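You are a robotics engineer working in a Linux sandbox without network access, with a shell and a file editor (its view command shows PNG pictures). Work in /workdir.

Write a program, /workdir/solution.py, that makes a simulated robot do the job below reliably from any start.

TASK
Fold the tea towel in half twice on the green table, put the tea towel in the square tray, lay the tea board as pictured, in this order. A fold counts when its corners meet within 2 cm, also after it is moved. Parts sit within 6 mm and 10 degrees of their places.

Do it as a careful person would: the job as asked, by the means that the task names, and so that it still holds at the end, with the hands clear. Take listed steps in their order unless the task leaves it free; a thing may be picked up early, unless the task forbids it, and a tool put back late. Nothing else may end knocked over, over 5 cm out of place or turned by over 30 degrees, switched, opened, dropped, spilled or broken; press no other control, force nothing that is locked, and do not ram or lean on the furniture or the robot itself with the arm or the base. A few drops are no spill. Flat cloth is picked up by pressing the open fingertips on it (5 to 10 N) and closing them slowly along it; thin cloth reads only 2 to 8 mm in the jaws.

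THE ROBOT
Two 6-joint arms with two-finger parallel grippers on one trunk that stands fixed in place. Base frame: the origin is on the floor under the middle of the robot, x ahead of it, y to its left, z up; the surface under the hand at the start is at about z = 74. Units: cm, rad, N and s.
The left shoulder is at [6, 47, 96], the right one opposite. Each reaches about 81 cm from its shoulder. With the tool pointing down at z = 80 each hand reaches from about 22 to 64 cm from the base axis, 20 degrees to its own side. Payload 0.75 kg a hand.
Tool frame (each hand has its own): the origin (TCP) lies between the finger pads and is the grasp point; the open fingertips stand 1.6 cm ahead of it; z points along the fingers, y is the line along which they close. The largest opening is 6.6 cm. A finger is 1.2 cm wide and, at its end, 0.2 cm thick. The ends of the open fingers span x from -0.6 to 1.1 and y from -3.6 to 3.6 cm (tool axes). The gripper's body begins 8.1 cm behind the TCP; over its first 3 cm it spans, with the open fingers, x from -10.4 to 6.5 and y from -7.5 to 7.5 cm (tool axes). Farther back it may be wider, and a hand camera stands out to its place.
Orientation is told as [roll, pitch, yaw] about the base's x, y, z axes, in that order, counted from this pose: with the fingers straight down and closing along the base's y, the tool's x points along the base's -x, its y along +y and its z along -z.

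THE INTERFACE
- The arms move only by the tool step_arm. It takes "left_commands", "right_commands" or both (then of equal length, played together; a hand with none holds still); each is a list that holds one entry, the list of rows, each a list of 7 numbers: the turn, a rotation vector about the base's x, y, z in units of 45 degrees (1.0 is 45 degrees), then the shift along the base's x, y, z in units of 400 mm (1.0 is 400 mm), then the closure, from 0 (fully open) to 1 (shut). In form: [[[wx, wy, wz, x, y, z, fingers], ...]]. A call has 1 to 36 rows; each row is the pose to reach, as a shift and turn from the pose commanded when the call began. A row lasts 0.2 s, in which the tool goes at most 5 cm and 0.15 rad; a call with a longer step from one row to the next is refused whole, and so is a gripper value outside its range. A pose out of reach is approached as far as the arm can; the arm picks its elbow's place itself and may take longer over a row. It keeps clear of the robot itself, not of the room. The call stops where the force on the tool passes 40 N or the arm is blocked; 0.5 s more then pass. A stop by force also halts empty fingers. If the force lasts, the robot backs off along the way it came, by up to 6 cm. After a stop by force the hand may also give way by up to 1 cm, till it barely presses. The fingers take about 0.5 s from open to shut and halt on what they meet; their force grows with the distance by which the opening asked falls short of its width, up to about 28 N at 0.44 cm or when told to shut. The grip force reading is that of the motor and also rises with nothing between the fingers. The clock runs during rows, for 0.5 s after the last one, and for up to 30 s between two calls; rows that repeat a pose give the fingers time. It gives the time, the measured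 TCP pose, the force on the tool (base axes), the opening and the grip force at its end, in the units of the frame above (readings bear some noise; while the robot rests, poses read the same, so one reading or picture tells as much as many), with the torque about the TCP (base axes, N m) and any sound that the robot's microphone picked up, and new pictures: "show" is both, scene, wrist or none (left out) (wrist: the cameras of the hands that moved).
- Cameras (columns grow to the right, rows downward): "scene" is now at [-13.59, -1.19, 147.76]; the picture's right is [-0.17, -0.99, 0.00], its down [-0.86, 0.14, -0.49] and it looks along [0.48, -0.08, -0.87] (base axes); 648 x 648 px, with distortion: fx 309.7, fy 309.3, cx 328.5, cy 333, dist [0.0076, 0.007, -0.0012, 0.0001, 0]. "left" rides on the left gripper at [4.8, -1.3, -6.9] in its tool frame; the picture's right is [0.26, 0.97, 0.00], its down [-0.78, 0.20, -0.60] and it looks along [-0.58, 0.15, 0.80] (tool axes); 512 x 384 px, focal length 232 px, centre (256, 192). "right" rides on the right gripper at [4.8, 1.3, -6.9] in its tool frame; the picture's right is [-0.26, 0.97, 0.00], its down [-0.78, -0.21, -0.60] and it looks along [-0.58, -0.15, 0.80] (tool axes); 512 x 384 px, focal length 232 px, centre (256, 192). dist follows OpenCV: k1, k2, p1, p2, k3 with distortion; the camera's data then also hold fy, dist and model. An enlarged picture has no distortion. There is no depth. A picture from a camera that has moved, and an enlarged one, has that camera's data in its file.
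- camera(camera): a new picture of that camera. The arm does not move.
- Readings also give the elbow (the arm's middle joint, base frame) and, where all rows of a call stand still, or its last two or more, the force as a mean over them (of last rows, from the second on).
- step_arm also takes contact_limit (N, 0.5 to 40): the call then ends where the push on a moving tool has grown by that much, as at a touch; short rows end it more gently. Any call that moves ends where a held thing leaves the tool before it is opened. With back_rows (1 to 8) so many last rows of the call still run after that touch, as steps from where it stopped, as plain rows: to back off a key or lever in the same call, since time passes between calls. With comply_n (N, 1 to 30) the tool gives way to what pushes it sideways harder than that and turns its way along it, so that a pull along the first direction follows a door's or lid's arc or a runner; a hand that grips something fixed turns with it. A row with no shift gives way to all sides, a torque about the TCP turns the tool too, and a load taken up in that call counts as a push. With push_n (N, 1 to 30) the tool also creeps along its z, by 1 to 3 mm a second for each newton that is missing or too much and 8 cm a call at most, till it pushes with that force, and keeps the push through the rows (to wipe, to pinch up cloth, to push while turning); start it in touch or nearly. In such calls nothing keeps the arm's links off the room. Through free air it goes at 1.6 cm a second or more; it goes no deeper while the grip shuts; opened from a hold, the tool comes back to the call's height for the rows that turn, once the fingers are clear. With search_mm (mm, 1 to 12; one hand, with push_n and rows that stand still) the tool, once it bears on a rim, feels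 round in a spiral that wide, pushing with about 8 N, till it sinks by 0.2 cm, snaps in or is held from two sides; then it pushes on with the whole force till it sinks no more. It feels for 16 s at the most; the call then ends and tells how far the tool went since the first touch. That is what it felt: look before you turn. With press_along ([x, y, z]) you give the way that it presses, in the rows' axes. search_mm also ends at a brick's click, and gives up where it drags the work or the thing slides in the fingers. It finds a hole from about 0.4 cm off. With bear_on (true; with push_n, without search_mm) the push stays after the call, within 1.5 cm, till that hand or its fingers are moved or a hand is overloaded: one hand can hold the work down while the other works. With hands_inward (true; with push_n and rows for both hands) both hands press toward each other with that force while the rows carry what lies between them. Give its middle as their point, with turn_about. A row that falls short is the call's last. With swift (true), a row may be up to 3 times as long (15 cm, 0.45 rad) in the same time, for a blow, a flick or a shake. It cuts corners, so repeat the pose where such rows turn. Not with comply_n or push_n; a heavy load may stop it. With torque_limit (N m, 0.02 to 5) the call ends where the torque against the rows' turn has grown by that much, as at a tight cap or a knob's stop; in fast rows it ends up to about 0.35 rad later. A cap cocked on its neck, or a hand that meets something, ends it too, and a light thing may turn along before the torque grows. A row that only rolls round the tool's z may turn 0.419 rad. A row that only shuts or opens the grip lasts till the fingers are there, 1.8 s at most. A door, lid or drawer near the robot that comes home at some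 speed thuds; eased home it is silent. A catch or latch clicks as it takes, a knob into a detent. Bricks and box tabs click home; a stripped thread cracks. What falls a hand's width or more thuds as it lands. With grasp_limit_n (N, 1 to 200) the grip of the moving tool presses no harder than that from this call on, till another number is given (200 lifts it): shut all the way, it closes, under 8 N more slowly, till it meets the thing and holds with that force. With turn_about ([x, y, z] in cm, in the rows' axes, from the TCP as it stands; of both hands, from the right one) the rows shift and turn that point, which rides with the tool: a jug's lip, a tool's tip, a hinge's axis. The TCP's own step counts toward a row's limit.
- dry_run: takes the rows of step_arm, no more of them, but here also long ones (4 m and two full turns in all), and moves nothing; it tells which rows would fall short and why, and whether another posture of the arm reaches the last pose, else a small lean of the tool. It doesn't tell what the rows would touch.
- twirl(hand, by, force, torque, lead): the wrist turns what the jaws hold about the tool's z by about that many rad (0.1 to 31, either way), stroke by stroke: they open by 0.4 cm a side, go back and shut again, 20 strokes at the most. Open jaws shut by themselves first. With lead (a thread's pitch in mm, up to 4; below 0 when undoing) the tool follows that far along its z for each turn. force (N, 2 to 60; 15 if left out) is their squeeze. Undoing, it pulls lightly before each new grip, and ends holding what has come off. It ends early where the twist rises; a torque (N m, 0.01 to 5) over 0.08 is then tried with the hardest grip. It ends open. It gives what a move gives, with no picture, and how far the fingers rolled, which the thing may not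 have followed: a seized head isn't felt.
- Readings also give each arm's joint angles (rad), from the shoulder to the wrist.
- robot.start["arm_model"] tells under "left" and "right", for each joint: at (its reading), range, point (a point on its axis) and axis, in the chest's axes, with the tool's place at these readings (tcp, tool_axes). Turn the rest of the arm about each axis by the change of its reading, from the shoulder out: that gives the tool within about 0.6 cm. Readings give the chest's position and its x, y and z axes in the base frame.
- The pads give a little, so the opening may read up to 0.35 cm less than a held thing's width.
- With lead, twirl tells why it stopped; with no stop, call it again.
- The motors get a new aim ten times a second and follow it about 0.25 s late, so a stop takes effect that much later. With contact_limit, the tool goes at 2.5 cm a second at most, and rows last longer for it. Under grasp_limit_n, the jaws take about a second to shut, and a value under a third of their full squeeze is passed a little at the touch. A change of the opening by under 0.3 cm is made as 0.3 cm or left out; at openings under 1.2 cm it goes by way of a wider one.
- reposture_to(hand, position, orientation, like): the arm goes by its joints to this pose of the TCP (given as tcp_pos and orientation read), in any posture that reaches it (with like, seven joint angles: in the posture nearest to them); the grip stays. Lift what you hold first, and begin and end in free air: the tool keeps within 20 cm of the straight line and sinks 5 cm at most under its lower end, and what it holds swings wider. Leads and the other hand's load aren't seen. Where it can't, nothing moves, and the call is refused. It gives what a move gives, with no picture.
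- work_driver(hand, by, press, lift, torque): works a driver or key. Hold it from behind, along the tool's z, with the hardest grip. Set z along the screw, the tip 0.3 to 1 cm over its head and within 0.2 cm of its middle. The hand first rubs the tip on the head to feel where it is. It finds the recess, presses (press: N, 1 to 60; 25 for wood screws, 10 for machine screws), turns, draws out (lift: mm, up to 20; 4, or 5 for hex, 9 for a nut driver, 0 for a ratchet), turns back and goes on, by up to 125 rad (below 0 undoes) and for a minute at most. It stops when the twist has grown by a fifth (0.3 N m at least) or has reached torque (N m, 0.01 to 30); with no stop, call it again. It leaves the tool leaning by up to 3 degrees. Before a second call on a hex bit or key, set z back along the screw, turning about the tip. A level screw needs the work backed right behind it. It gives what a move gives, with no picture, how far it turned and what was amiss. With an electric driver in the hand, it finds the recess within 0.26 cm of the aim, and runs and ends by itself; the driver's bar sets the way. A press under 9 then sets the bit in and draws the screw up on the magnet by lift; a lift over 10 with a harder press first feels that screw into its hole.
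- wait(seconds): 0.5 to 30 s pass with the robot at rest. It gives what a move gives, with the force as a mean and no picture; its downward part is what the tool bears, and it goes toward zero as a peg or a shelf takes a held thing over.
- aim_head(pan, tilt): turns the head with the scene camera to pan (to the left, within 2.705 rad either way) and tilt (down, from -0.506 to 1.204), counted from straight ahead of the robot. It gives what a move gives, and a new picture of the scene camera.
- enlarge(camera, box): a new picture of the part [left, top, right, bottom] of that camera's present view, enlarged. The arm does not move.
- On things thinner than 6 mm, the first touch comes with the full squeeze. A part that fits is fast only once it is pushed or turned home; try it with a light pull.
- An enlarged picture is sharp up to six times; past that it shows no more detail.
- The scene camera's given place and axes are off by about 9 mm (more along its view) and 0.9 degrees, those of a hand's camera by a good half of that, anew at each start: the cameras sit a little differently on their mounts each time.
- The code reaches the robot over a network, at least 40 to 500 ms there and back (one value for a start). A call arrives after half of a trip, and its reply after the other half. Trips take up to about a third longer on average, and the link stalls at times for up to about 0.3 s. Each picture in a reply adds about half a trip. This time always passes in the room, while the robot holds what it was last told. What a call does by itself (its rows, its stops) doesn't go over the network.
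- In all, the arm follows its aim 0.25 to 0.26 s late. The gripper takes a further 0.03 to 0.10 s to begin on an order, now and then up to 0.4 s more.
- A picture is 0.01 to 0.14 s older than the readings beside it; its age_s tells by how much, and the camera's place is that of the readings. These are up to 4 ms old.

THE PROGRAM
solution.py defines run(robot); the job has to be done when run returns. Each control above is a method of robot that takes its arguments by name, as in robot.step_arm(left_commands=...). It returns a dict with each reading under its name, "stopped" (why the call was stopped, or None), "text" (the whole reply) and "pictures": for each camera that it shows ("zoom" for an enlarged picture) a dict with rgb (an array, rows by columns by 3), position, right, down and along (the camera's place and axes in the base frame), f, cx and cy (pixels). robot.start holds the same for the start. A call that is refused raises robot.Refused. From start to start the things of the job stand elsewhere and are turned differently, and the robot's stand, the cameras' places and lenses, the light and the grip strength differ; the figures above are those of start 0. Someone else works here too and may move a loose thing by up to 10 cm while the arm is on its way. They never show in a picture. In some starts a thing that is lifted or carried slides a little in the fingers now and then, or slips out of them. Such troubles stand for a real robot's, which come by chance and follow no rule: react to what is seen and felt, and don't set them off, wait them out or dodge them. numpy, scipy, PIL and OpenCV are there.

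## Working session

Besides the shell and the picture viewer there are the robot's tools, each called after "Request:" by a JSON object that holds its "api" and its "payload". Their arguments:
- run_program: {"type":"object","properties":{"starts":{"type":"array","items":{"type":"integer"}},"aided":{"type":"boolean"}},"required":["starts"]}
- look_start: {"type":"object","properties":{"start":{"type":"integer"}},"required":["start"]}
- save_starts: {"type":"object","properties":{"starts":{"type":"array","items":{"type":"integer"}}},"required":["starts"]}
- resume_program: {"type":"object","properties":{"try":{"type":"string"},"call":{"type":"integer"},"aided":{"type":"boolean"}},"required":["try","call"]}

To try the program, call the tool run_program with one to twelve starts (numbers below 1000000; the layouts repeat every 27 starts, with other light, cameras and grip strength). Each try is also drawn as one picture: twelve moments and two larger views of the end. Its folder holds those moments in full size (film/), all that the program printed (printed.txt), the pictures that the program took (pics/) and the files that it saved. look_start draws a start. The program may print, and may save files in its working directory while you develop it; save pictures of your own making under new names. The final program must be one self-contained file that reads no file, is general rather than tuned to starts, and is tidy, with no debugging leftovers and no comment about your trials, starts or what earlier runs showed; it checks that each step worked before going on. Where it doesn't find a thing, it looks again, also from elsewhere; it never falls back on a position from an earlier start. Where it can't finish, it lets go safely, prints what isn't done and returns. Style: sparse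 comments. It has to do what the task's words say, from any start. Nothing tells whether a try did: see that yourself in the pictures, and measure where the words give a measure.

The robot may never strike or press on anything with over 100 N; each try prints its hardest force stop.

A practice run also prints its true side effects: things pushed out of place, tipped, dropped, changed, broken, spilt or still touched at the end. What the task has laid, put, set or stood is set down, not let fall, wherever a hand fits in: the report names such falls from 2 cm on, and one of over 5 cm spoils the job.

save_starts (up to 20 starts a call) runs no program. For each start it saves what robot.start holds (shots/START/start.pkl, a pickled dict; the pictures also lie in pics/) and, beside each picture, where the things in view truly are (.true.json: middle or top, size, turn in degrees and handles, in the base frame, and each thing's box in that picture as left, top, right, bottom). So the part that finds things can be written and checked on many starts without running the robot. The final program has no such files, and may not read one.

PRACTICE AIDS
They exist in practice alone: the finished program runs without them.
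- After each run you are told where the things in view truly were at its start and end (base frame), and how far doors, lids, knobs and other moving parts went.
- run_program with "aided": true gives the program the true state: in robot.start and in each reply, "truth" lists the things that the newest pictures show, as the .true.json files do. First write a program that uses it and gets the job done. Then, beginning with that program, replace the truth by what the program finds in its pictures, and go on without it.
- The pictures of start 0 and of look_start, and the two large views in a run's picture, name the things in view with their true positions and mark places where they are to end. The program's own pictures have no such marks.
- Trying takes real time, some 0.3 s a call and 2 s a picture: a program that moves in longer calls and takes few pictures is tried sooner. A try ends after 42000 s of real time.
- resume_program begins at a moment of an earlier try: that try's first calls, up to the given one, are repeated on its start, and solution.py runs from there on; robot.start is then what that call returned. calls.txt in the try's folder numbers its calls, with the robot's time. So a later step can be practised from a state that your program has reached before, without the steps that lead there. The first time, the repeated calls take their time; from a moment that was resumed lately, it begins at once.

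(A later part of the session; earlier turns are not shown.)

View /workdir/pics/a.png

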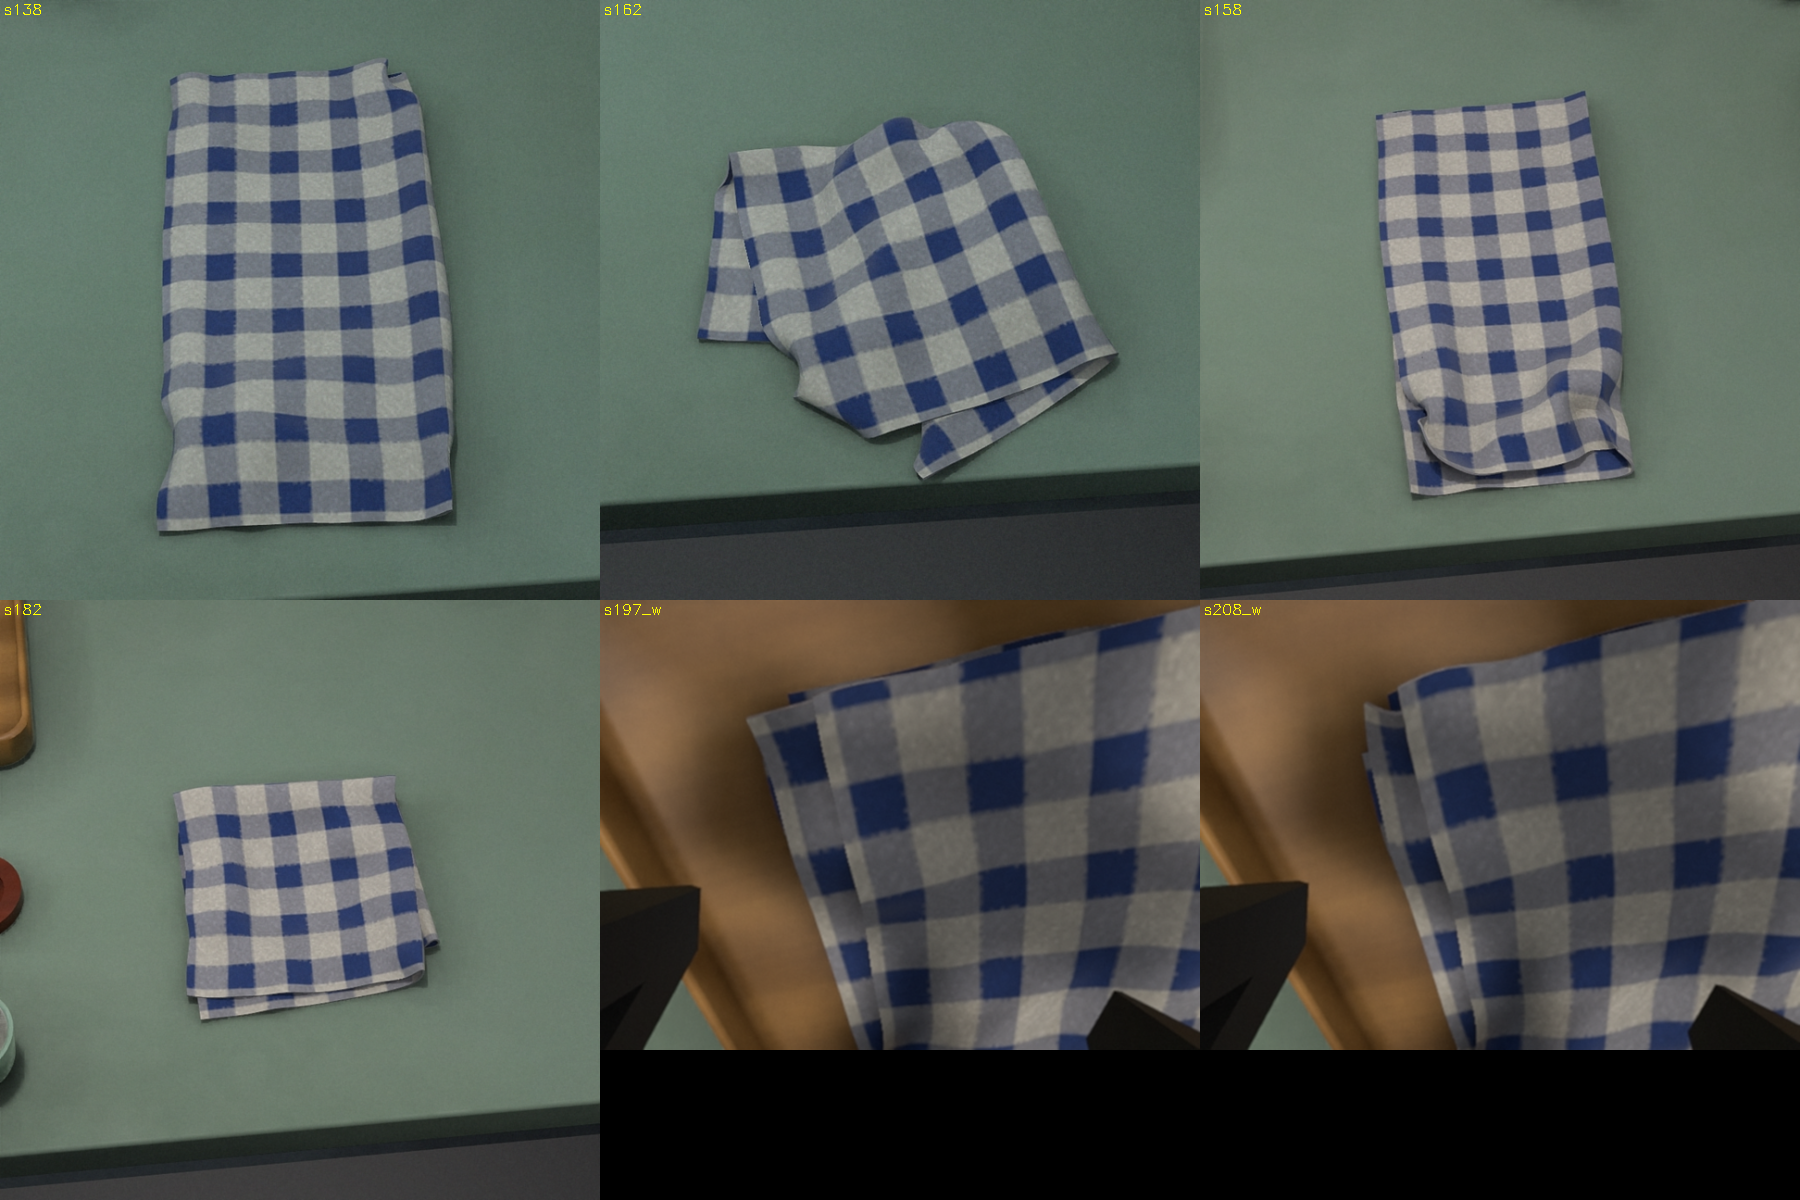

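```bash
cd /workdir && wc -l src/*.py && cat src/h_folder.py
```

```text
   461 src/a_core.py
   195 src/b_board.py
   129 src/c_things.py
   167 src/d_scene.py
   133 src/e_porter.py
   266 src/f_hands.py
   159 src/g_cloth.py
   544 src/h_folder.py
  2054 total


# ---------------------------------------------------------------- handling the towel

PAD = np.array([0.5, 0.0, TIP])
SIDE = {"left": 1, "right": -1}
AHEAD = np.array([1.0, 0.0])
PRESSING = {"press_along": [0, 0, -1]}
PITCHES = np.radians([0, 12, 22, 30, 36, 42, 48, 54, -12, -22, -30])
CARRY_PITCHES = np.radians([12, 22, 30, 36, 42, 47])
TRAIL = 9.0
DRIFT = 0.6
INSET = 3.6


def touching(point, axes):
    return point - axes @ PAD, axes


def holding(hand, xy, height, yaw, lean=np.zeros(2)):
    """The pose with the fingertips at a point, leant along a vector and as much farther out as the reach needs."""
    point = at(xy, TABLE + height)
    leans = lean + np.arange(0, 1.3, 0.01)[:, None] * heading(bearing(hand, point))
    fingers = at(unit(leans) * np.sin(norm(leans))[:, None], -np.cos(norm(leans)))
    stretch = norm(point - (HAND_LENGTH + TIP) * fingers - SHOULDER[hand])
    lean = leans[np.argmin(np.maximum(stretch - 2 * norm(leans), 56.6))]
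    return touching(point, tool(yaw, norm(lean), angle_of(lean)))


def hand_gap(step):
    left, right = (position + gripper_points(4.0)[0] @ axes.T for position, axes in step.values())
    return cdist(left, right).min()


def inward_lean(span):
    """How far two hands have to lean toward each other to pinch a span apart without touching."""
    return np.clip(1.0 - 0.034 * span, 0.25, 0.75)


def blend(first, last, part):
    return first + part * (last - first)


@dataclass
class Grip:
    """A place to pinch the cloth. The fingers close across the yaw and lean along it."""
    xy: np.ndarray
    yaw: float
    pitch: float = 0.0
    tilt: float = 0.0
    floor: float = TABLE

    def pose(self, height=0.0):
        axes = turn(self.tilt * at(heading(self.yaw), 0.0)) @ tool(self.yaw, self.pitch, self.yaw)
        return touching(at(self.xy, self.floor + height + 0.6 * abs(np.sin(self.pitch))), axes)

    @property
    def lean(self):
        return self.pitch * heading(self.yaw)


def poses(grips, height=0.0):
    return {hand: grip.pose(height) for hand, grip in grips.items()}


class Folder:
    """Spreads the towel, folds it twice and lays it in the tray."""

    def __init__(self, rig, scene, porter):
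        self.rig, self.scene, self.porter = rig, scene, porter
        self.place = scene.folding_place()
        self.home = self.place - 2.3 * AHEAD
        elbow_room = np.array([self.place[0] - 7, max(self.place[1], -5), 0])
        self.zone = within(at(self.place, 0.0), FOLDING_SIZE, MAP.xy) | within(elbow_room, np.array([22, 30]), MAP.xy)
        self.room = self.free = None

    def prepare(self, area=False):
        """Look over the table, clear the folding place and see how the towel lies."""
        self.scene.survey()
        self.porter.clear(self.zone | area)
        self.map_room()
        if not self.scene.towel.any():
            raise Trouble("the towel is not in sight")
        return self.look(MAP.outline(self.scene.towel))

    def map_room(self):
        heights = self.scene.heights(towel=0)
        self.room = Room(heights)
        self.free = MAP.distance_to((heights > TABLE) | ~self.scene.ground)

    def crowding(self, middle, size):
        """What it costs to let the towel cover a rectangle that comes near other things or the table's edge."""
        return 5 * max(0, 1.5 - self.free[within(at(middle, 0.0), np.array(size), MAP.xy)].min()) ** 2

    def look(self, points, margin=3.0, floor=TABLE):
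        view = self.rig.look("scene", at(points, floor), margin)
        middle = (np.min(points, 0) + np.max(points, 0)) / 2
        return Cloth(view, middle, floor, grown(self.scene.pixels_of_things(view), 3), self.scene.ground)

    def effort(self, steps, opening=4.0, apart=2.4):
        """What a series of poses of one or both hands costs; infinite if one is blocked or out of reach."""
        worst = max(strain(hand, *pose) for step in steps for hand, pose in step.items())
        if worst > 1:
            return np.inf
        spare = min(self.room.spare(*pose, opening) for step in steps for pose in step.values())
        gap = min(hand_gap(step) for step in steps) if len(steps[0]) == 2 else np.inf
        if spare < 0.1 or gap < apart:
            return np.inf
        return 1.5 * worst ** 2 + 3 * max(0, 1 - spare) + 0.5 * max(0, 4 - gap)

    def grips_at(self, hand, xy, yaw, turns=(0.0,), pitches=PITCHES, floor=TABLE):
        """The ways to pinch at a point with their costs, the best first."""
        grips = [(Grip(xy, yaw + turned, pitch, floor=floor), 1.5 * abs(turned) + abs(pitch)) for turned in turns for pitch in pitches]
        ways = [(cost + self.effort([{hand: grip.pose()}]), grip) for grip, cost in grips]
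        return sorted((way for way in ways if way[0] < np.inf), key=lambda way: way[0])

    def follow(self, steps, **options):
        """Go through poses; tells whether that went undisturbed."""
        return not self.rig.move({hand: [(*step[hand], None) for step in steps] for hand in steps[0]}, **options)

    def lift(self, steps):
        """Go through poses after a pinch. The first one takes the pressure off, so that the others are met."""
        return self.follow(steps[:1], speed=1.5) and self.follow(steps[1:], speed=2.5, spin=0.09)

    def tips(self, hand):
        position, axes = self.rig.pose(hand)
        return position + axes @ PAD

    def holds(self, hand):
        return self.rig.closure[hand] == 1 and 0.08 < self.rig.opening(hand) < 2.0

    def hover(self, grips, width):
        self.rig.move({hand: [(*grip.pose(15), width), (*grip.pose(4), None)] for hand, grip in grips.items()})

    def press(self, grips, push):
        """Bring the fingertips down on the cloth; tells whether nothing was in the way."""
        aims = {hand: replace(grip, xy=grip.xy - DRIFT * heading(bearing(hand, grip.xy))) for hand, grip in grips.items()}
        if not all(self.follow([poses(aims, height)], rows=2) for height in (2, 0.7)):
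            return False
        self.rig.move({hand: [(None, None, None)] for hand in grips}, rows=5, push_n=push, **PRESSING)
        return True

    def pinch(self, grips, width):
        """Press the open fingertips on the cloth and close them."""
        rig = self.rig
        self.hover(grips, width)
        empty = grips
        for attempt in range(3):
            if not self.press(empty, 6.0 + attempt):
                return False
            rig.move({hand: [(None, None, 0.0)] for hand in empty}, rows=6, push_n=6.0 + attempt, grasp_limit_n=200, **PRESSING)
            empty = {hand: grip for hand, grip in empty.items() if not self.holds(hand)}
            if not empty:
                break
            rig.move({hand: [(rig.position(hand) + 3 * UP, None, None), (None, None, width + 0.4 * (attempt + 1))]
                      for hand in empty}, rows=2)
        return not empty

    def release(self, hands, width=3.0, sweep=np.zeros(2)):
        """Open the fingers, moving by sweep meanwhile, and take the hands away."""
        rig = self.rig
        dips = {hand: width / 2 * abs(rig.axes(hand)[2, 1]) for hand in hands}
        rig.move({hand: [(rig.position(hand) + at(sweep, dips[hand]), None, width)] for hand in hands}, rows=4)
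        self.leave(hands)

    def unpinch(self, hands, width):
        """Open the fingers while they press on the cloth, which irons out what they held."""
        self.rig.move({hand: [(None, None, None)] for hand in hands}, rows=4, push_n=3.0, **PRESSING)
        self.rig.move({hand: [(None, None, width)] for hand in hands}, rows=6, push_n=3.0, **PRESSING)
        self.leave(hands)

    def leave(self, hands):
        rig = self.rig
        rig.move({hand: [(rig.position(hand) + 3 * UP - 3 * rig.axes(hand)[:, 2], None, None)] for hand in hands}, rows=2)
        rig.park()

    def put_down(self):
        """Lay down whatever the hands still hold, on the folding place."""
        rig = self.rig
        hands = [hand for hand in HANDS if self.holds(hand)]
        if len(hands) == 1 and self.tips(hands[0])[2] > TABLE + 8:
            rig.park([other(hands[0])])
            return self.trail(hands[0])
        if hands:
            rig.move({hand: [(rig.position(hand) - max(self.tips(hand)[2] - TABLE - 2, 0) * UP, None, None)]
                      for hand in hands}, speed=2.5)
        return self.release(HANDS)

    # ------------------------------------------------------------ spreading

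    def fetch(self, cloth):
        """Press on the crumpled towel and slide it to where both hands reach all round it."""
        goal = np.array([self.place[0] + 1, np.clip(0, self.place[1] - 5, self.place[1] + 5)])
        ways = [(cost + self.effort([{hand: replace(grip, xy=goal).pose()}]), hand, grip) for hand in HANDS
                for cost, grip in self.grips_at(hand, cloth.middle, bearing(hand, cloth.middle), (0.0, -0.3, 0.3))[:4]]
        cost, hand, grip = min(ways, key=lambda way: way[0], default=(np.inf,) * 3)
        if cost == np.inf or norm(goal - cloth.middle) < 4:
            return False
        self.hover({hand: grip}, JAW)
        if self.press({hand: grip}, 3.0):
            self.rig.go(hand, at(goal - cloth.middle, 0.0) + self.rig.position(hand), speed=1.0, push_n=3.0, **PRESSING)
        self.leave([hand])
        return True

    def trail(self, hand):
        """Let the towel hang from one hand and draw it out across the folding place."""
        yaw = bearing(hand, self.place)
        lift = [{hand: holding(hand, blend(self.tips(hand)[:2], self.place, 0.7), 33, yaw)}]
        strokes = [[{hand: holding(hand, self.place + along * direction, height, yaw)}
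                    for along, height in ((-12, 38), (-12, 38), (-9, 29), (-1, 19), (7, 9), (11, 4), (11, 1.5))]
                   for direction in heading(np.arange(0.4, 6.3, np.pi / 4))]
        if self.follow(lift, speed=3):
            self.follow(min(strokes, key=self.effort), speed=2.2)
        self.release([hand])

    def spread_by_one(self, cloth, attempt):
        """Draw the towel out by a corner, or by what looks most like one."""
        ways = []
        for index, bend, match in cloth.tips:
            xy = cloth.outline[index] + (4.5 if match > 0.9 else 2.5) * left_of(cloth.tangents[index])
            for hand in HANDS:
                for cost, grip in self.grips_at(hand, xy, bearing(hand, xy), (0.0, -0.6, 0.6))[:1]:
                    ways.append((0.1 * cost - match - 0.1 * bend - 0.3 * (match > 0.9), hand, grip))
        if not ways:
            raise Trouble("the towel is out of reach")
        _, hand, grip = sorted(ways, key=lambda way: way[0])[attempt % 3 % len(ways)]
        if self.pinch({hand: grip}, 3.6):
            above = holding(hand, blend(grip.xy, cloth.middle, 0.6), 18, grip.yaw, grip.lean)
            self.follow([{hand: grip.pose(4)}, {hand: above}], speed=2.5)
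        self.put_down()

    def hanging(self, ahead, height, span):
        """Both hands holding the towel across the folding place, some way ahead of its middle."""
        return {hand: holding(hand, self.place + [ahead, side * span / 2], height, -side * np.pi / 2,
                              [0, -side * inward_lean(span)]) for hand, side in SIDE.items()}

    def lifting(self, grips, middle):
        """From the pinches up to where the towel hangs free, across the folding place."""
        centre = (grips["left"].xy + grips["right"].xy) / 2
        chord = grips["left"].xy - grips["right"].xy
        span, spin = norm(chord) - 0.6, wrap(np.pi / 2 - angle_of(chord))
        steps = [poses(grips, 3)]
        for xy, height, part in ((blend(centre, middle, 0.3), 10, 0.05), (blend(centre, middle, 0.7), 18, 0.2),
                                 (blend(middle, self.place, 0.2), 24, 0.4), (blend(middle, self.place, 0.5), 28, 0.6),
                                 (blend(middle, self.place, 0.8), 30, 0.8), (self.place, 30, 1.0)):
            across = heading(angle_of(chord) + part * spin)
            steps.append({})
            for hand, side in SIDE.items():
                grip = grips[hand]
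                yaw = grip.yaw + part * (spin + wrap(-side * np.pi / 2 - spin - grip.yaw))
                lean = blend(grip.lean, -side * inward_lean(span) * across, min(1, 2 * part))
                steps[-1][hand] = holding(hand, xy + side * span / 2 * across, height, yaw, lean)
        return steps

    def raised(self, step):
        """A step with each hand lifted a little where it would touch something."""
        rises = np.arange(0, 3.6, 0.5)
        return {hand: (position + next((rise for rise in rises if self.room.spare(position + rise * UP, axes, 3.0) > 0.3), 0) * UP, axes)
                for hand, (position, axes) in step.items()}

    def laying(self, span, sense):
        """The cost and the poses of a stroke that lays the hanging towel down, as long as the hands reach.

        Coming down, the hands go back a little, so that the hem and its corners do not get under the towel.
        """
        drop = TOWEL - INSET - 1.7
        parts = np.array([0, 0, 0.04, 0.17, 0.35, 0.58, 0.78, 0.92, 0.98, 0.9, 1])
        heights = (drop + 5, drop + 5, drop + 2.8, drop, drop - 3.7, drop - 8.2, 10.5, 7, 4.5, 1.0, 0.7)
        edge = MAP.xy[self.scene.ground][:, 0].min() - self.place[0]
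        ends = np.array([-17, 14.2 - INSET]) if sense > 0 else np.array([17, INSET - 16.2])
        best = np.inf, None
        for shift in (0, 1.5, 3, 4.5, 7, 10):
            first, last = np.maximum(ends - shift, np.minimum(ends, edge + (0.5 if sense > 0 else INSET)))
            level = [self.hanging(ahead, height, span) for ahead, height in zip(blend(first, last, parts), heights)]
            steps = list(map(self.raised, level))
            cost = self.effort(steps, 3.0) + 0.2 * shift + 0.6 * (np.ptp(ends) - abs(last - first))
            cost += 0.6 * sum(steps[-1][hand][0][2] - level[-1][hand][0][2] for hand in HANDS)
            best = (cost, steps) if cost < best[0] else best
        return best

    def plan_spreading(self, cloth):
        """The best way to lift the towel with both hands: the grips, the sense of the stroke, whether it is taut."""
        @cache
        def ways(hand, index, sector):
            xy = cloth.outline[index] + INSET * left_of(cloth.tangents[index])
            return self.grips_at(hand, xy, sector * 0.05, (0.0, -0.25, 0.25, -0.5, 0.5))[:16]

        strokes = {sense: self.laying(18.0, sense)[0] + 2.5 * (sense < 0) for sense in (1, -1)}
        best, plan = -np.inf, None
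        for worth, first, second, taut in islice(cloth.pairs(), 120):
            if worth < best + 2:
                break
            along = angle_of(cloth.outline[second] - cloth.outline[first])
            yaws = along + np.clip(wrap(angle_of(cloth.tangents[[first, second]]) - along), -0.5, 0.5) + [0, np.pi]
            for sense, hands in ((1, HANDS[::-1]), (-1, HANDS)):
                if sense * np.sin(along) < -0.2:
                    continue
                choices = [ways(hand, index, round(yaw / 0.05)) for hand, index, yaw in zip(hands, (first, second), yaws)]
                both = sorted(((a + b, dict(sorted(zip(hands, (one, two))))) for a, one in choices[0] for b, two in choices[1]),
                              key=lambda way: way[0])
                for cost, grips in islice((way for way in both if hand_gap(poses(way[1])) > 2.8), 3):
                    cost += self.effort(self.lifting(grips, cloth.middle), 0.5) + strokes[sense] - min(strokes.values())
                    if worth - cost > best:
                        best, plan = worth - cost, (grips, sense, taut)
        return plan

    def span(self):
        return norm(self.tips("left") - self.tips("right"))

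    def stretch(self):
        """Draw the hands apart till the cloth between them holds them back."""
        span = self.span()
        while span < 23 and all(map(self.holds, HANDS)):
            before = span
            stopped = not self.follow([self.hanging(0, 30, span + 2)], rows=3)
            span = self.span()
            if stopped or span < before + 1.0:
                return span - 1.0
        return span

    def spread_by_two(self, cloth, grips, sense, taut):
        """Lift the towel with both hands and lay it down in one stroke that smooths it."""
        if self.pinch(grips, 3.4) and self.lift(self.lifting(grips, cloth.middle)):
            _, stroke = self.laying(self.span() if taut else self.stretch(), sense)
            if stroke and all(map(self.holds, HANDS)) and self.follow(stroke, speed=2.2):
                low = all(self.tips(hand)[2] < TABLE + 1.5 for hand in HANDS)
                return self.unpinch(HANDS, 4.4) if INSET > 3 and low else self.release(HANDS)
        return self.put_down()

    def touches(self, hand, xy, floor=TABLE):
        """The ways to press a fingertip on a point with their costs, the best first."""
        return self.grips_at(hand, xy, bearing(hand, xy), (0.0, -0.4, 0.4, -0.8, 0.8), floor=floor)

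    def pull_apart(self, grips, way):
        """Press on two points of the cloth and draw each outward by some way."""
        outward = unit(grips["left"].xy - grips["right"].xy)
        self.hover(grips, 0.8)
        if self.press(grips, 3.0):
            self.rig.move({hand: [(self.rig.position(hand) + at(side * way * outward, 0.0), None, None)] for hand, side in SIDE.items()},
                          speed=0.5, push_n=3.0, **PRESSING)
        self.leave(HANDS)

    def smooth(self, cloth):
        """Pull the two corners apart that lie too near to each other; tells whether there are such."""
        tips = cloth.outline[np.argmin(cdist(cloth.corners, cloth.outline), 1)]
        points = tips + 2.2 * unit(cloth.middle - tips)
        touches = {hand: [self.touches(hand, point)[:4] for point in points] for hand in HANDS}
        plans = []
        for first, second in permutations(range(4), 2):
            slack = TOWEL * (1 if (first - second) % 2 else np.sqrt(2)) - norm(tips[first] - tips[second])
            for a, left in touches["left"][first] if slack > 0.9 else ():
                for b, right in touches["right"][second]:
                    grips = {"left": left, "right": right}
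                    if hand_gap(poses(grips)) > 4 and (left.xy - right.xy) @ [-0.5, 1] > 0:
                        plans.append((0.3 * (a + b) - slack, grips, slack))
        if plans:
            _, grips, slack = min(plans, key=lambda plan: plan[0])
            self.pull_apart(grips, slack / 2 + 1.2)
        return bool(plans)

    def lies_flat(self, cloth, leniency):
        if cloth.area < 0.88 * TOWEL ** 2:
            return False
        sides, stray, lack = cloth.flaws(TOWEL, TOWEL)
        return np.abs(sides).max() < 1.6 * leniency and stray < 1.3 * leniency and lack < 1.5 * leniency

    def spread(self):
        cloth = self.prepare()
        if cloth.area < 0.6 * TOWEL ** 2 and self.fetch(cloth):
            cloth = self.prepare()
        for attempt in range(12):
            if self.lies_flat(cloth, 1 + 0.1 * attempt):
                return cloth
            plan = self.plan_spreading(cloth)
            if plan:
                self.spread_by_two(cloth, *plan)
            else:
                self.spread_by_one(cloth, attempt)
            cloth = self.prepare()
        raise Trouble("the towel could not be spread")

    # ------------------------------------------------------------ folding

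    def halving(self, grips, strip):
        """Lift the towel by its middle line, turn that to point ahead and lay both halves down to its left."""
        centre = (grips["left"].xy + grips["right"].xy) / 2
        chord = grips["right"].xy - grips["left"].xy

        def step(xy, height, part):
            yaw = blend(angle_of(chord), 0.0, part)
            return {hand: holding(hand, xy - side * (norm(chord) / 2 - 0.2) * heading(yaw), height, yaw,
                                  blend(grips[hand].lean, 0.4 * (side > 0) * heading(yaw), part))
                    for hand, side in SIDE.items()}

        start = strip + [0, 9.5]
        lift = [step(centre, height, 0) for height in (3, 10, 16)]
        lift += [step(blend(centre, start, part), 16, part) for part in (*np.linspace(0.1, 1, 10), 1, 1)]
        stroke = ((8, 13), (2, 8.5), (-3, 4), (-6.5, 1.5), (-6.6, 0.7))
        return lift, [step(strip + [0, y], height, 1) for y, height in stroke]

    def fold_once(self, cloth):
        middles, across = cloth.middle_line()
        grips = {}
        for hand, middle in zip(HANDS, middles):
            ways = self.grips_at(hand, middle + 1.9 * SIDE[hand] * across + 0.6 * left_of(across), angle_of(across))
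            if not ways:
                return False
            grips[hand] = ways[0][1]
        plans = []
        for shift in np.arange(-8, 8.1, 2):
            strip = self.home + [0, shift]
            lift, lay = self.halving(grips, strip)
            later = self.effort([{hand: Grip(strip + [0, 5 * side], -side * np.pi / 2, 0.6).pose() for hand, side in SIDE.items()}],
                                apart=1.0)
            later = min(later, 20) + self.crowding(strip + [0, 1], (TOWEL, 16)) + 0.05 * abs(shift)
            plans.append((self.effort([poses(grips)] + lift + lay, 3.0) + later, lift, lay))
        cost, lift, lay = min(plans, key=lambda plan: plan[0])
        if cost < np.inf and self.pinch(grips, 3.0) and self.lift(lift) and self.follow(lay, speed=1.5):
            self.release(HANDS)
            return True
        self.put_down()
        return False

    def quartering(self, grips, span, crease):
        """Lift the halved towel by its middle line and draw it out toward a crease, both halves trailing.

        The hands tilt as far back as they can: that keeps the layers from shifting on each other as they bend.
        """
        centre, yaw = (grips["left"].xy + grips["right"].xy) / 2, grips["left"].yaw

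        def step(xy, height, tilt=0.0, yaw=-np.pi / 2):
            both = {hand: Grip(xy - side * span / 2 * heading(yaw), yaw + np.pi * (side < 0), 0.57, -side * tilt)
                    .pose(height - 1.5 * (side > 0)) for hand, side in SIDE.items()}
            hard = max(strain(hand, *pose) for hand, pose in both.items()) > 0.7
            return step(xy, height, tilt - 0.05) if hard and tilt > 0 else both

        lift = [step(centre, height, yaw=yaw) for height in (5, 10, 16)] + [step(crease - 15 * AHEAD, 16)] * 3
        stroke = ((-14.5, 13, 0), (-11, 10, 0.35), (-7.5, 8, 0.7), (-3.5, 6.8, 1.0), (-1.2, 4.3, 0.8), (0, 2, 0.55))
        return lift, [step(crease + ahead * AHEAD, height, tilt) for ahead, height, tilt in stroke]

    def fold_again(self, cloth):
        """The right hand raises a ridge in both layers, the left one takes its other end, and both fold along it."""
        middles, across = cloth.middle_line()
        right = Grip(middles[1] - 3.1 * across, angle_of(-across), 0.56)
        pulled = Grip(right.xy + 1.3 * across, right.yaw, right.pitch)
        left = Grip(middles[0] + 2.5 * across, angle_of(across), 0.72)
        grips = {"left": left, "right": pulled}
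        plans = []
        for ahead in (-3.5, -2.0, -0.5, 1.5):
            for aside in np.arange(-6, 13, 3):
                crease = self.place + [ahead, aside]
                later = min(self.plan_drawing(crease - 6 * AHEAD, AHEAD, hasty=True)[0], 20)
                lift, lay = self.quartering(grips, 10.0, crease)
                later += self.crowding(crease - 7 * AHEAD, (16, 15)) + 0.1 * abs(ahead + 0.5)
                plans.append((self.effort(lift + lay, 1.0, 1.0) + later, crease))
        cost, crease = min(plans, key=lambda plan: plan[0])
        cost += self.effort([{"right": right.pose()}]) + self.effort([{"left": left.pose(), "right": pulled.pose(4)}])
        if (cost < np.inf and self.pinch({"right": right}, 3.7)
                and self.lift([{"right": right.pose(2)}, {"right": pulled.pose(4)}])
                and self.pinch({"left": left}, 4.9)):
            lift, lay = self.quartering(grips, (self.tips("right") - self.tips("left"))[:2] @ across + 0.3, crease)
            if self.lift(lift) and self.follow(lay, speed=1.8):
                self.release(HANDS, 3.0, 1.3 * AHEAD)
                return True
        self.put_down()
        return False

    def coax(self, edge, outward, step, floor):
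        """Draw a top layer that lies a step short up to the edge: one finger pins the layers below, the other slides it."""
        rig, width = self.rig, step + 1.3
        xy = edge - (0.5 + width / 2) * outward
        ways = [way for sense in (-1, 1) for way in self.grips_at("left", xy, angle_of(sense * left_of(outward)), floor=floor)]
        if not ways:
            return False
        grip = min(ways, key=lambda way: way[0])[1]
        grip.tilt = -np.sign(left_of(heading(grip.yaw)) @ outward) * 0.15 / width
        self.hover({"left": grip}, width)
        if self.press({"left": grip}, 5.0):
            rig.move({"left": [(None, None, width - step + 0.6)]}, rows=5, push_n=5.0, **PRESSING)
        self.leave(["left"])
        return True

    # ------------------------------------------------------------ into the tray

    def drawing(self, grip, outward, onward, swing):
        """Draw the folded towel by its crease, like a trailer, over the tray's rim till it lies along onward.

        Gives the poses, the patch of table that the towel sweeps, and how sharply it turns.
        """
        first, last = grip.xy - TRAIL * outward, self.scene.tray[:2] + (5.3 - TRAIL) * onward
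        t, reach = np.linspace(0, 1, 18)[:, None], swing * norm(last - first)
        axle = ((1 - t) ** 2 * ((1 + 2 * t) * first + 3 * t * reach * outward)
                + t ** 2 * ((3 - 2 * t) * last - 1.2 * (1 - t) * norm(last - first) * onward))
        facing = np.vstack([outward, unit(np.gradient(axle, axis=0))[1:-1], onward])
        way = axle + TRAIL * facing
        to_go = np.cumsum(norm(np.diff(way, axis=0, append=way[-1:]))[::-1])[::-1]
        heights = np.interp(to_go, [0, 2.5, 10, 22, 29], [1.3, 2.5, 5.8, 6.0, 2.5])
        tilts = np.interp(to_go, [0, 4, 0.6 * to_go[0], to_go[0]], [0.1, 0.4, 0.4, 0.0])
        turns = np.unwrap(wrap(angle_of(facing) - angle_of(outward)))
        pitches = np.linspace(grip.pitch, min(grip.pitch, 0.6), len(way))
        steps = [{"left": holding("left", xy, height, yaw, pitch * heading(yaw) + tilt * along)}
                 for xy, along, yaw, height, pitch, tilt in zip(way, facing, grip.yaw + turns, heights, pitches, tilts)]
        swept = np.zeros(MAP.shape, np.uint8)
        for middle, along in zip(way - 5.3 * facing, facing):
            fill_hull(swept, np.stack(MAP.index(on_board(np.append(middle, angle_of(along)), 17 * SQUARE))[::-1], 1))
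        return steps, swept > 0, np.abs(np.diff(turns)).sum()

    def plan_drawing(self, middle, outward, hasty=False):
        """The best way into the tray for the folded towel: its cost, the grip, the poses, the patch swept, the last heading."""
        scene = self.scene
        things = [MAP.index(thing.foot) + (thing.kind.span,) for thing in scene.loose]
        plans = [(np.inf,) * 5]
        ways = [(cost + 1.5 * aside, grip) for aside in (0, 1.5, 3) for cost, grip in self.grips_at(
            "left", middle + 5.8 * outward + aside * left_of(outward), angle_of(-left_of(outward)), pitches=CARRY_PITCHES)]
        for cost, grip in sorted(ways, key=lambda way: way[0])[:1 if hasty else 3]:
            grip.tilt = -0.05
            for askew in (0.0, 0.25, 0.7) if hasty else (-0.3, -0.15, 0.0, 0.2, 0.35, 0.7, 1.25, 1.55):
                for swing in (0.3,) if hasty else (0.15, 0.3, 0.45):
                    onward = heading(np.pi / 2 + wrap(4 * scene.tray[2]) / 4 - askew)
                    steps, swept, turning = self.drawing(grip, outward, onward, swing)
                    gap = MAP.distance_to(swept)
                    hindrance = 2 * sum(gap[row, column] < span for row, column, span in things)
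                    hindrance += 0.5 * np.sum(swept & (scene.clutter > TABLE + 1)) + 0.02 * np.sum(swept & ~scene.ground)
                    fit = 1.5 * np.sin(2 * askew) ** 4 + 0.8 * turning + 2 * abs(swing - 0.3)
                    plans.append((cost + self.effort(steps, 1.0) + hindrance + fit, grip, steps, swept, onward))
        return min(plans, key=lambda plan: plan[0])

    def to_tray(self, cloth):
        for cleared in (False, True):
            near_left, near_right, far_right, far_left = cloth.corners
            outward = left_of(unit(near_right - near_left))
            middle = cloth.corners.mean(0)
            middle += (((near_left + near_right) / 2 - middle) @ outward + 7.2) * outward
            cost, grip, steps, swept, onward = self.plan_drawing(middle, outward)
            if cost == np.inf:
                raise Trouble("there is no way to the tray")
            if cleared or not self.porter.standing_in(swept):
                break
            cloth = self.prepare(swept)
        if self.pinch({"left": grip}, 5.0) and self.lift(steps):
            self.release(["left"], 2.8, 1.4 * onward)
            return True
        self.put_down()
        return False
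```

```bash
cd /workdir && cat src/g_cloth.py
```

```text
# ---------------------------------------------------------------- seeing the towel

TOWEL = 28.5
CHECK = 3.45
PACE = 0.25


def printed(u, v):
    """How dark the checks are at places on the towel, counted from its white corner."""
    first, second = (np.clip(0.5 + (0.775 - np.abs((w + 0.45) % CHECK - CHECK / 2)) / 0.2, 0, 1) for w in (u, v))
    return first + second + 1.2 * first * second


def standardised(samples):
    return unit(samples - samples.mean(-1, keepdims=True))


def patch(along, across, step=0.2):
    return Grid((along[0], across[0]), (along[1] + 0.01, across[1] + 0.01), step).xy.reshape(-1, 2)


def left_of(direction):
    return np.stack([-direction[..., 1], direction[..., 0]], -1)


def crossing(first, second):
    """Where two lines meet, each given as a point and a normal."""
    return np.linalg.solve([first[1], second[1]], [first[0] @ first[1], second[0] @ second[1]])


class Cloth:
    """The towel seen from above: its outline, counter-clockwise, and where that is hem and corner."""

    def __init__(self, view, centre, floor, others, ground):
        self.grid = grid = Grid(centre[:2] - 30, centre[:2] + 30, 0.1)
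        red, light, blue = np.moveaxis(grid.rectify(view, view.levels, floor + 0.1), -1, 0)
        self.ink = blue - red - light
        self.mask = towel_patch(view, grid, others, ground[MAP.index(grid.xy)], floor + 0.1)
        if not self.mask.any():
            raise Trouble("the towel is not in sight")
        contours = cv2.findContours(np.uint8(self.mask.T), cv2.RETR_EXTERNAL, cv2.CHAIN_APPROX_NONE)[0]
        points = grid.low + grid.step * max(contours, key=len)[::-1, 0]
        points = ndimage.gaussian_filter1d(points, 1.5, axis=0, mode="wrap")
        way = np.cumsum(norm(points - np.roll(points, 1, 0)))
        self.outline = np.stack([np.interp(np.arange(way[0], way[-1], PACE), way, v) for v in points.T], 1)
        self.tangents = unit(ndimage.gaussian_filter1d(self.outline, 1 / PACE, axis=0, order=1, mode="wrap"))
        self.middle, self.area = grid.xy[self.mask].mean(0), self.mask.sum() * grid.step ** 2

    def likeness(self, origins, directions, points, patterns):
        """How well patches laid at origins along directions match each pattern, at best over small turns and shifts."""
        best = -1.0
        for angle in (-0.14, -0.07, 0.0, 0.07, 0.14):
            along = heading(angle_of(directions) + angle)[:, None]
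            for shift in (-0.15, 0.0, 0.15):
                xy = origins[:, None] + points[:, :1] * along + (points[:, 1:] + shift) * left_of(along)
                seen = sample(self.ink, (xy - self.grid.low)[..., ::-1] / self.grid.step)
                best = np.maximum(best, standardised(seen) @ standardised(patterns).T)
        return best

    @cached_property
    def hems(self):
        """For each point of the outline, its likeness to the towel's white hem and to its blue one."""
        points = patch((-1.9, 1.9), (0.15, 2.95))
        u, v = points.T
        patterns = [printed(u + phase, depth) for depth in (v, TOWEL - v) for phase in np.arange(16) * CHECK / 16]
        return self.likeness(self.outline, self.tangents, points, np.array(patterns)).reshape(-1, 2, 16).max(-1)

    @cached_property
    def tips(self):
        """The outline's sharp points as (index, turn of the outline there, likeness to a corner of the towel)."""
        arm = int(2.2 / PACE)
        onward, back = (unit(np.roll(self.outline, -k, 0) - self.outline) for k in (arm, -arm))
        bend = wrap(angle_of(onward) - angle_of(-back))
        index = np.flatnonzero((bend > 0.7) & (bend == ndimage.maximum_filter1d(bend, 2 * arm + 1, mode="wrap")))
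        points = patch((0.15, 3.0), (0.15, 3.0))
        u, v = points.T
        patterns = np.array([printed(a, b) for a in (u, TOWEL - u) for b in (v, TOWEL - v)])
        along = heading(angle_of(onward + back)[index] - np.pi / 4)
        match = np.max([self.likeness(self.outline[index] + shift * along, along, points, patterns)
                        for shift in (-0.3, -0.15, 0.0)], (0, 2))
        return list(zip(index, bend[index], match))

    def pairs(self):
        """Pairs of outline points to lift the towel by, the best first: (worth, first, second, known to be taut).

        Points on a hem are better than points on a fold, and best if they lie on the same hem.
        """
        count, likeness, kind = len(self.outline), self.hems.max(1), self.hems.argmax(1)
        corners, tips = (np.array([index for index, _, match in self.tips if match > least], int) for least in (0.9, 0.72))
        cramped = 4 - np.min(cdist(self.outline, self.outline[tips]), 1, initial=4)
        first, second = np.mgrid[:count:2, :count:2].reshape(2, -1)
        chord, steps = self.outline[second] - self.outline[first], (second - first) % count
        length, hem = norm(chord), np.clip((likeness - 0.72) / 0.18, 0, 1)
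        askew = sum(np.abs(wrap(angle_of(self.tangents[index]) - angle_of(chord))) for index in (first, second))
        hemmed = np.cumsum(np.tile(likeness > 0.85, 2)) * PACE
        hemmed = hemmed[first + steps] - hemmed[first]
        same = ((kind[first] == kind[second]) & (steps * PACE < 27)
                & np.all((corners - first[:, None]) % count > steps[:, None], 1))
        straight = np.clip(1.2 - askew, 0, 1)
        alone = 5 * hem - 1.2 * cramped
        worth = (0.5 * np.minimum(length, 41 - length) + alone[first] + alone[second]
                 + same * hem[first] * hem[second] * (3 + straight * (5 + 0.3 * np.minimum(hemmed, 20))))
        worth[(length < 9) | (length > 26) | (2 * steps > count)] = -np.inf
        taut = same & (straight == 1) & (hemmed > length - 2)
        while worth.max(initial=-np.inf) > -np.inf:
            best = np.argmax(worth)
            yield worth[best], first[best], second[best], taut[best]
            worth[np.abs(first - first[best]) + np.abs(second - second[best]) < 2.5 / PACE] = -np.inf

    def side(self, outward, low=-0.35, high=0.35):
        """A line along part of the side that faces a direction, as a point and its outward normal."""
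        ahead, aside = self.outline @ outward, self.outline @ left_of(outward)
        share = (aside - aside.min()) / np.ptp(aside) - 0.5
        facing = (share > low) & (share < high) & (self.tangents @ left_of(outward) > 0.7)
        points = self.outline[facing & (ahead > np.max(ahead[facing], initial=-np.inf) - 3)]
        if len(points) < 6:
            raise Trouble("the towel has no straight side")
        dx, dy, x, y = cv2.fitLine(np.float32(points), cv2.DIST_L1, 0, 0.01, 0.01)[:, 0].astype(float)
        normal = np.array([dy, -dx])
        return np.array([x, y]), normal * np.sign(normal @ outward)

    @cached_property
    def corners(self):
        """Where the four sides meet: near left, near right, far right, far left."""
        yaw = wrap(4 * enclosing_box(self.outline)[0][2]) / 4
        sides = [self.side(heading(yaw + quarter * np.pi / 2)) for quarter in (1, 2, 3, 0)]
        return np.array([crossing(sides[k], sides[(k + 1) % 4]) for k in range(4)])

    def flaws(self, width, length):
        """How far the sides differ from a rectangle's, how far the outline strays, and the worst lack at a corner."""
        corners = self.corners
        sides = np.roll(corners, -1, 0) - corners
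        inside = np.min([(self.outline - corner) @ left_of(unit(side)) for corner, side in zip(corners, sides)], 0)
        lack = [norm(self.outline - corner).min() for corner in corners]
        return norm(sides) - [width, length, width, length], np.abs(inside).max(), max(lack)

    def whiteness(self, outward):
        """Near 1 if the side that faces a direction is the white hem, near -1 if the opposite one is."""
        facing = self.tangents @ left_of(outward)
        white, blue = np.maximum(self.hems - 0.75, 0).T
        return np.tanh(np.sum((white - blue) * np.sign(facing) * (np.abs(facing) > 0.9)) / 3)

    def halfway(self, near, far, inward):
        """The middle of a side: there a white stripe ends, as counted from the white hem."""
        along, shifts = unit(far - near), np.arange(-1.7, 1.71, 0.05)
        points = (near + far) / 2 + shifts[:, None] * along
        xy = points[:, None] + np.arange(0.6, 4, 0.1)[:, None] * inward
        rise = np.mean(self.grid.read(self.ink, xy + 0.15 * along) - self.grid.read(self.ink, xy - 0.15 * along), 1)
        middle = points[np.argmax((np.abs(rise) + self.whiteness(-along) * rise) * np.exp(-shifts ** 2 / 3))]
        rim = self.outline[np.argmin(norm(self.outline - middle))]
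        return middle + ((rim - middle) @ inward) * inward

    def middle_line(self):
        """The middles of the left and the right side, and the direction from the one to the other."""
        near_left, near_right, far_right, far_left = self.corners
        across = unit(near_right + far_right - near_left - far_left)
        return [self.halfway(near_left, far_left, across), self.halfway(near_right, far_right, -across)], across
```

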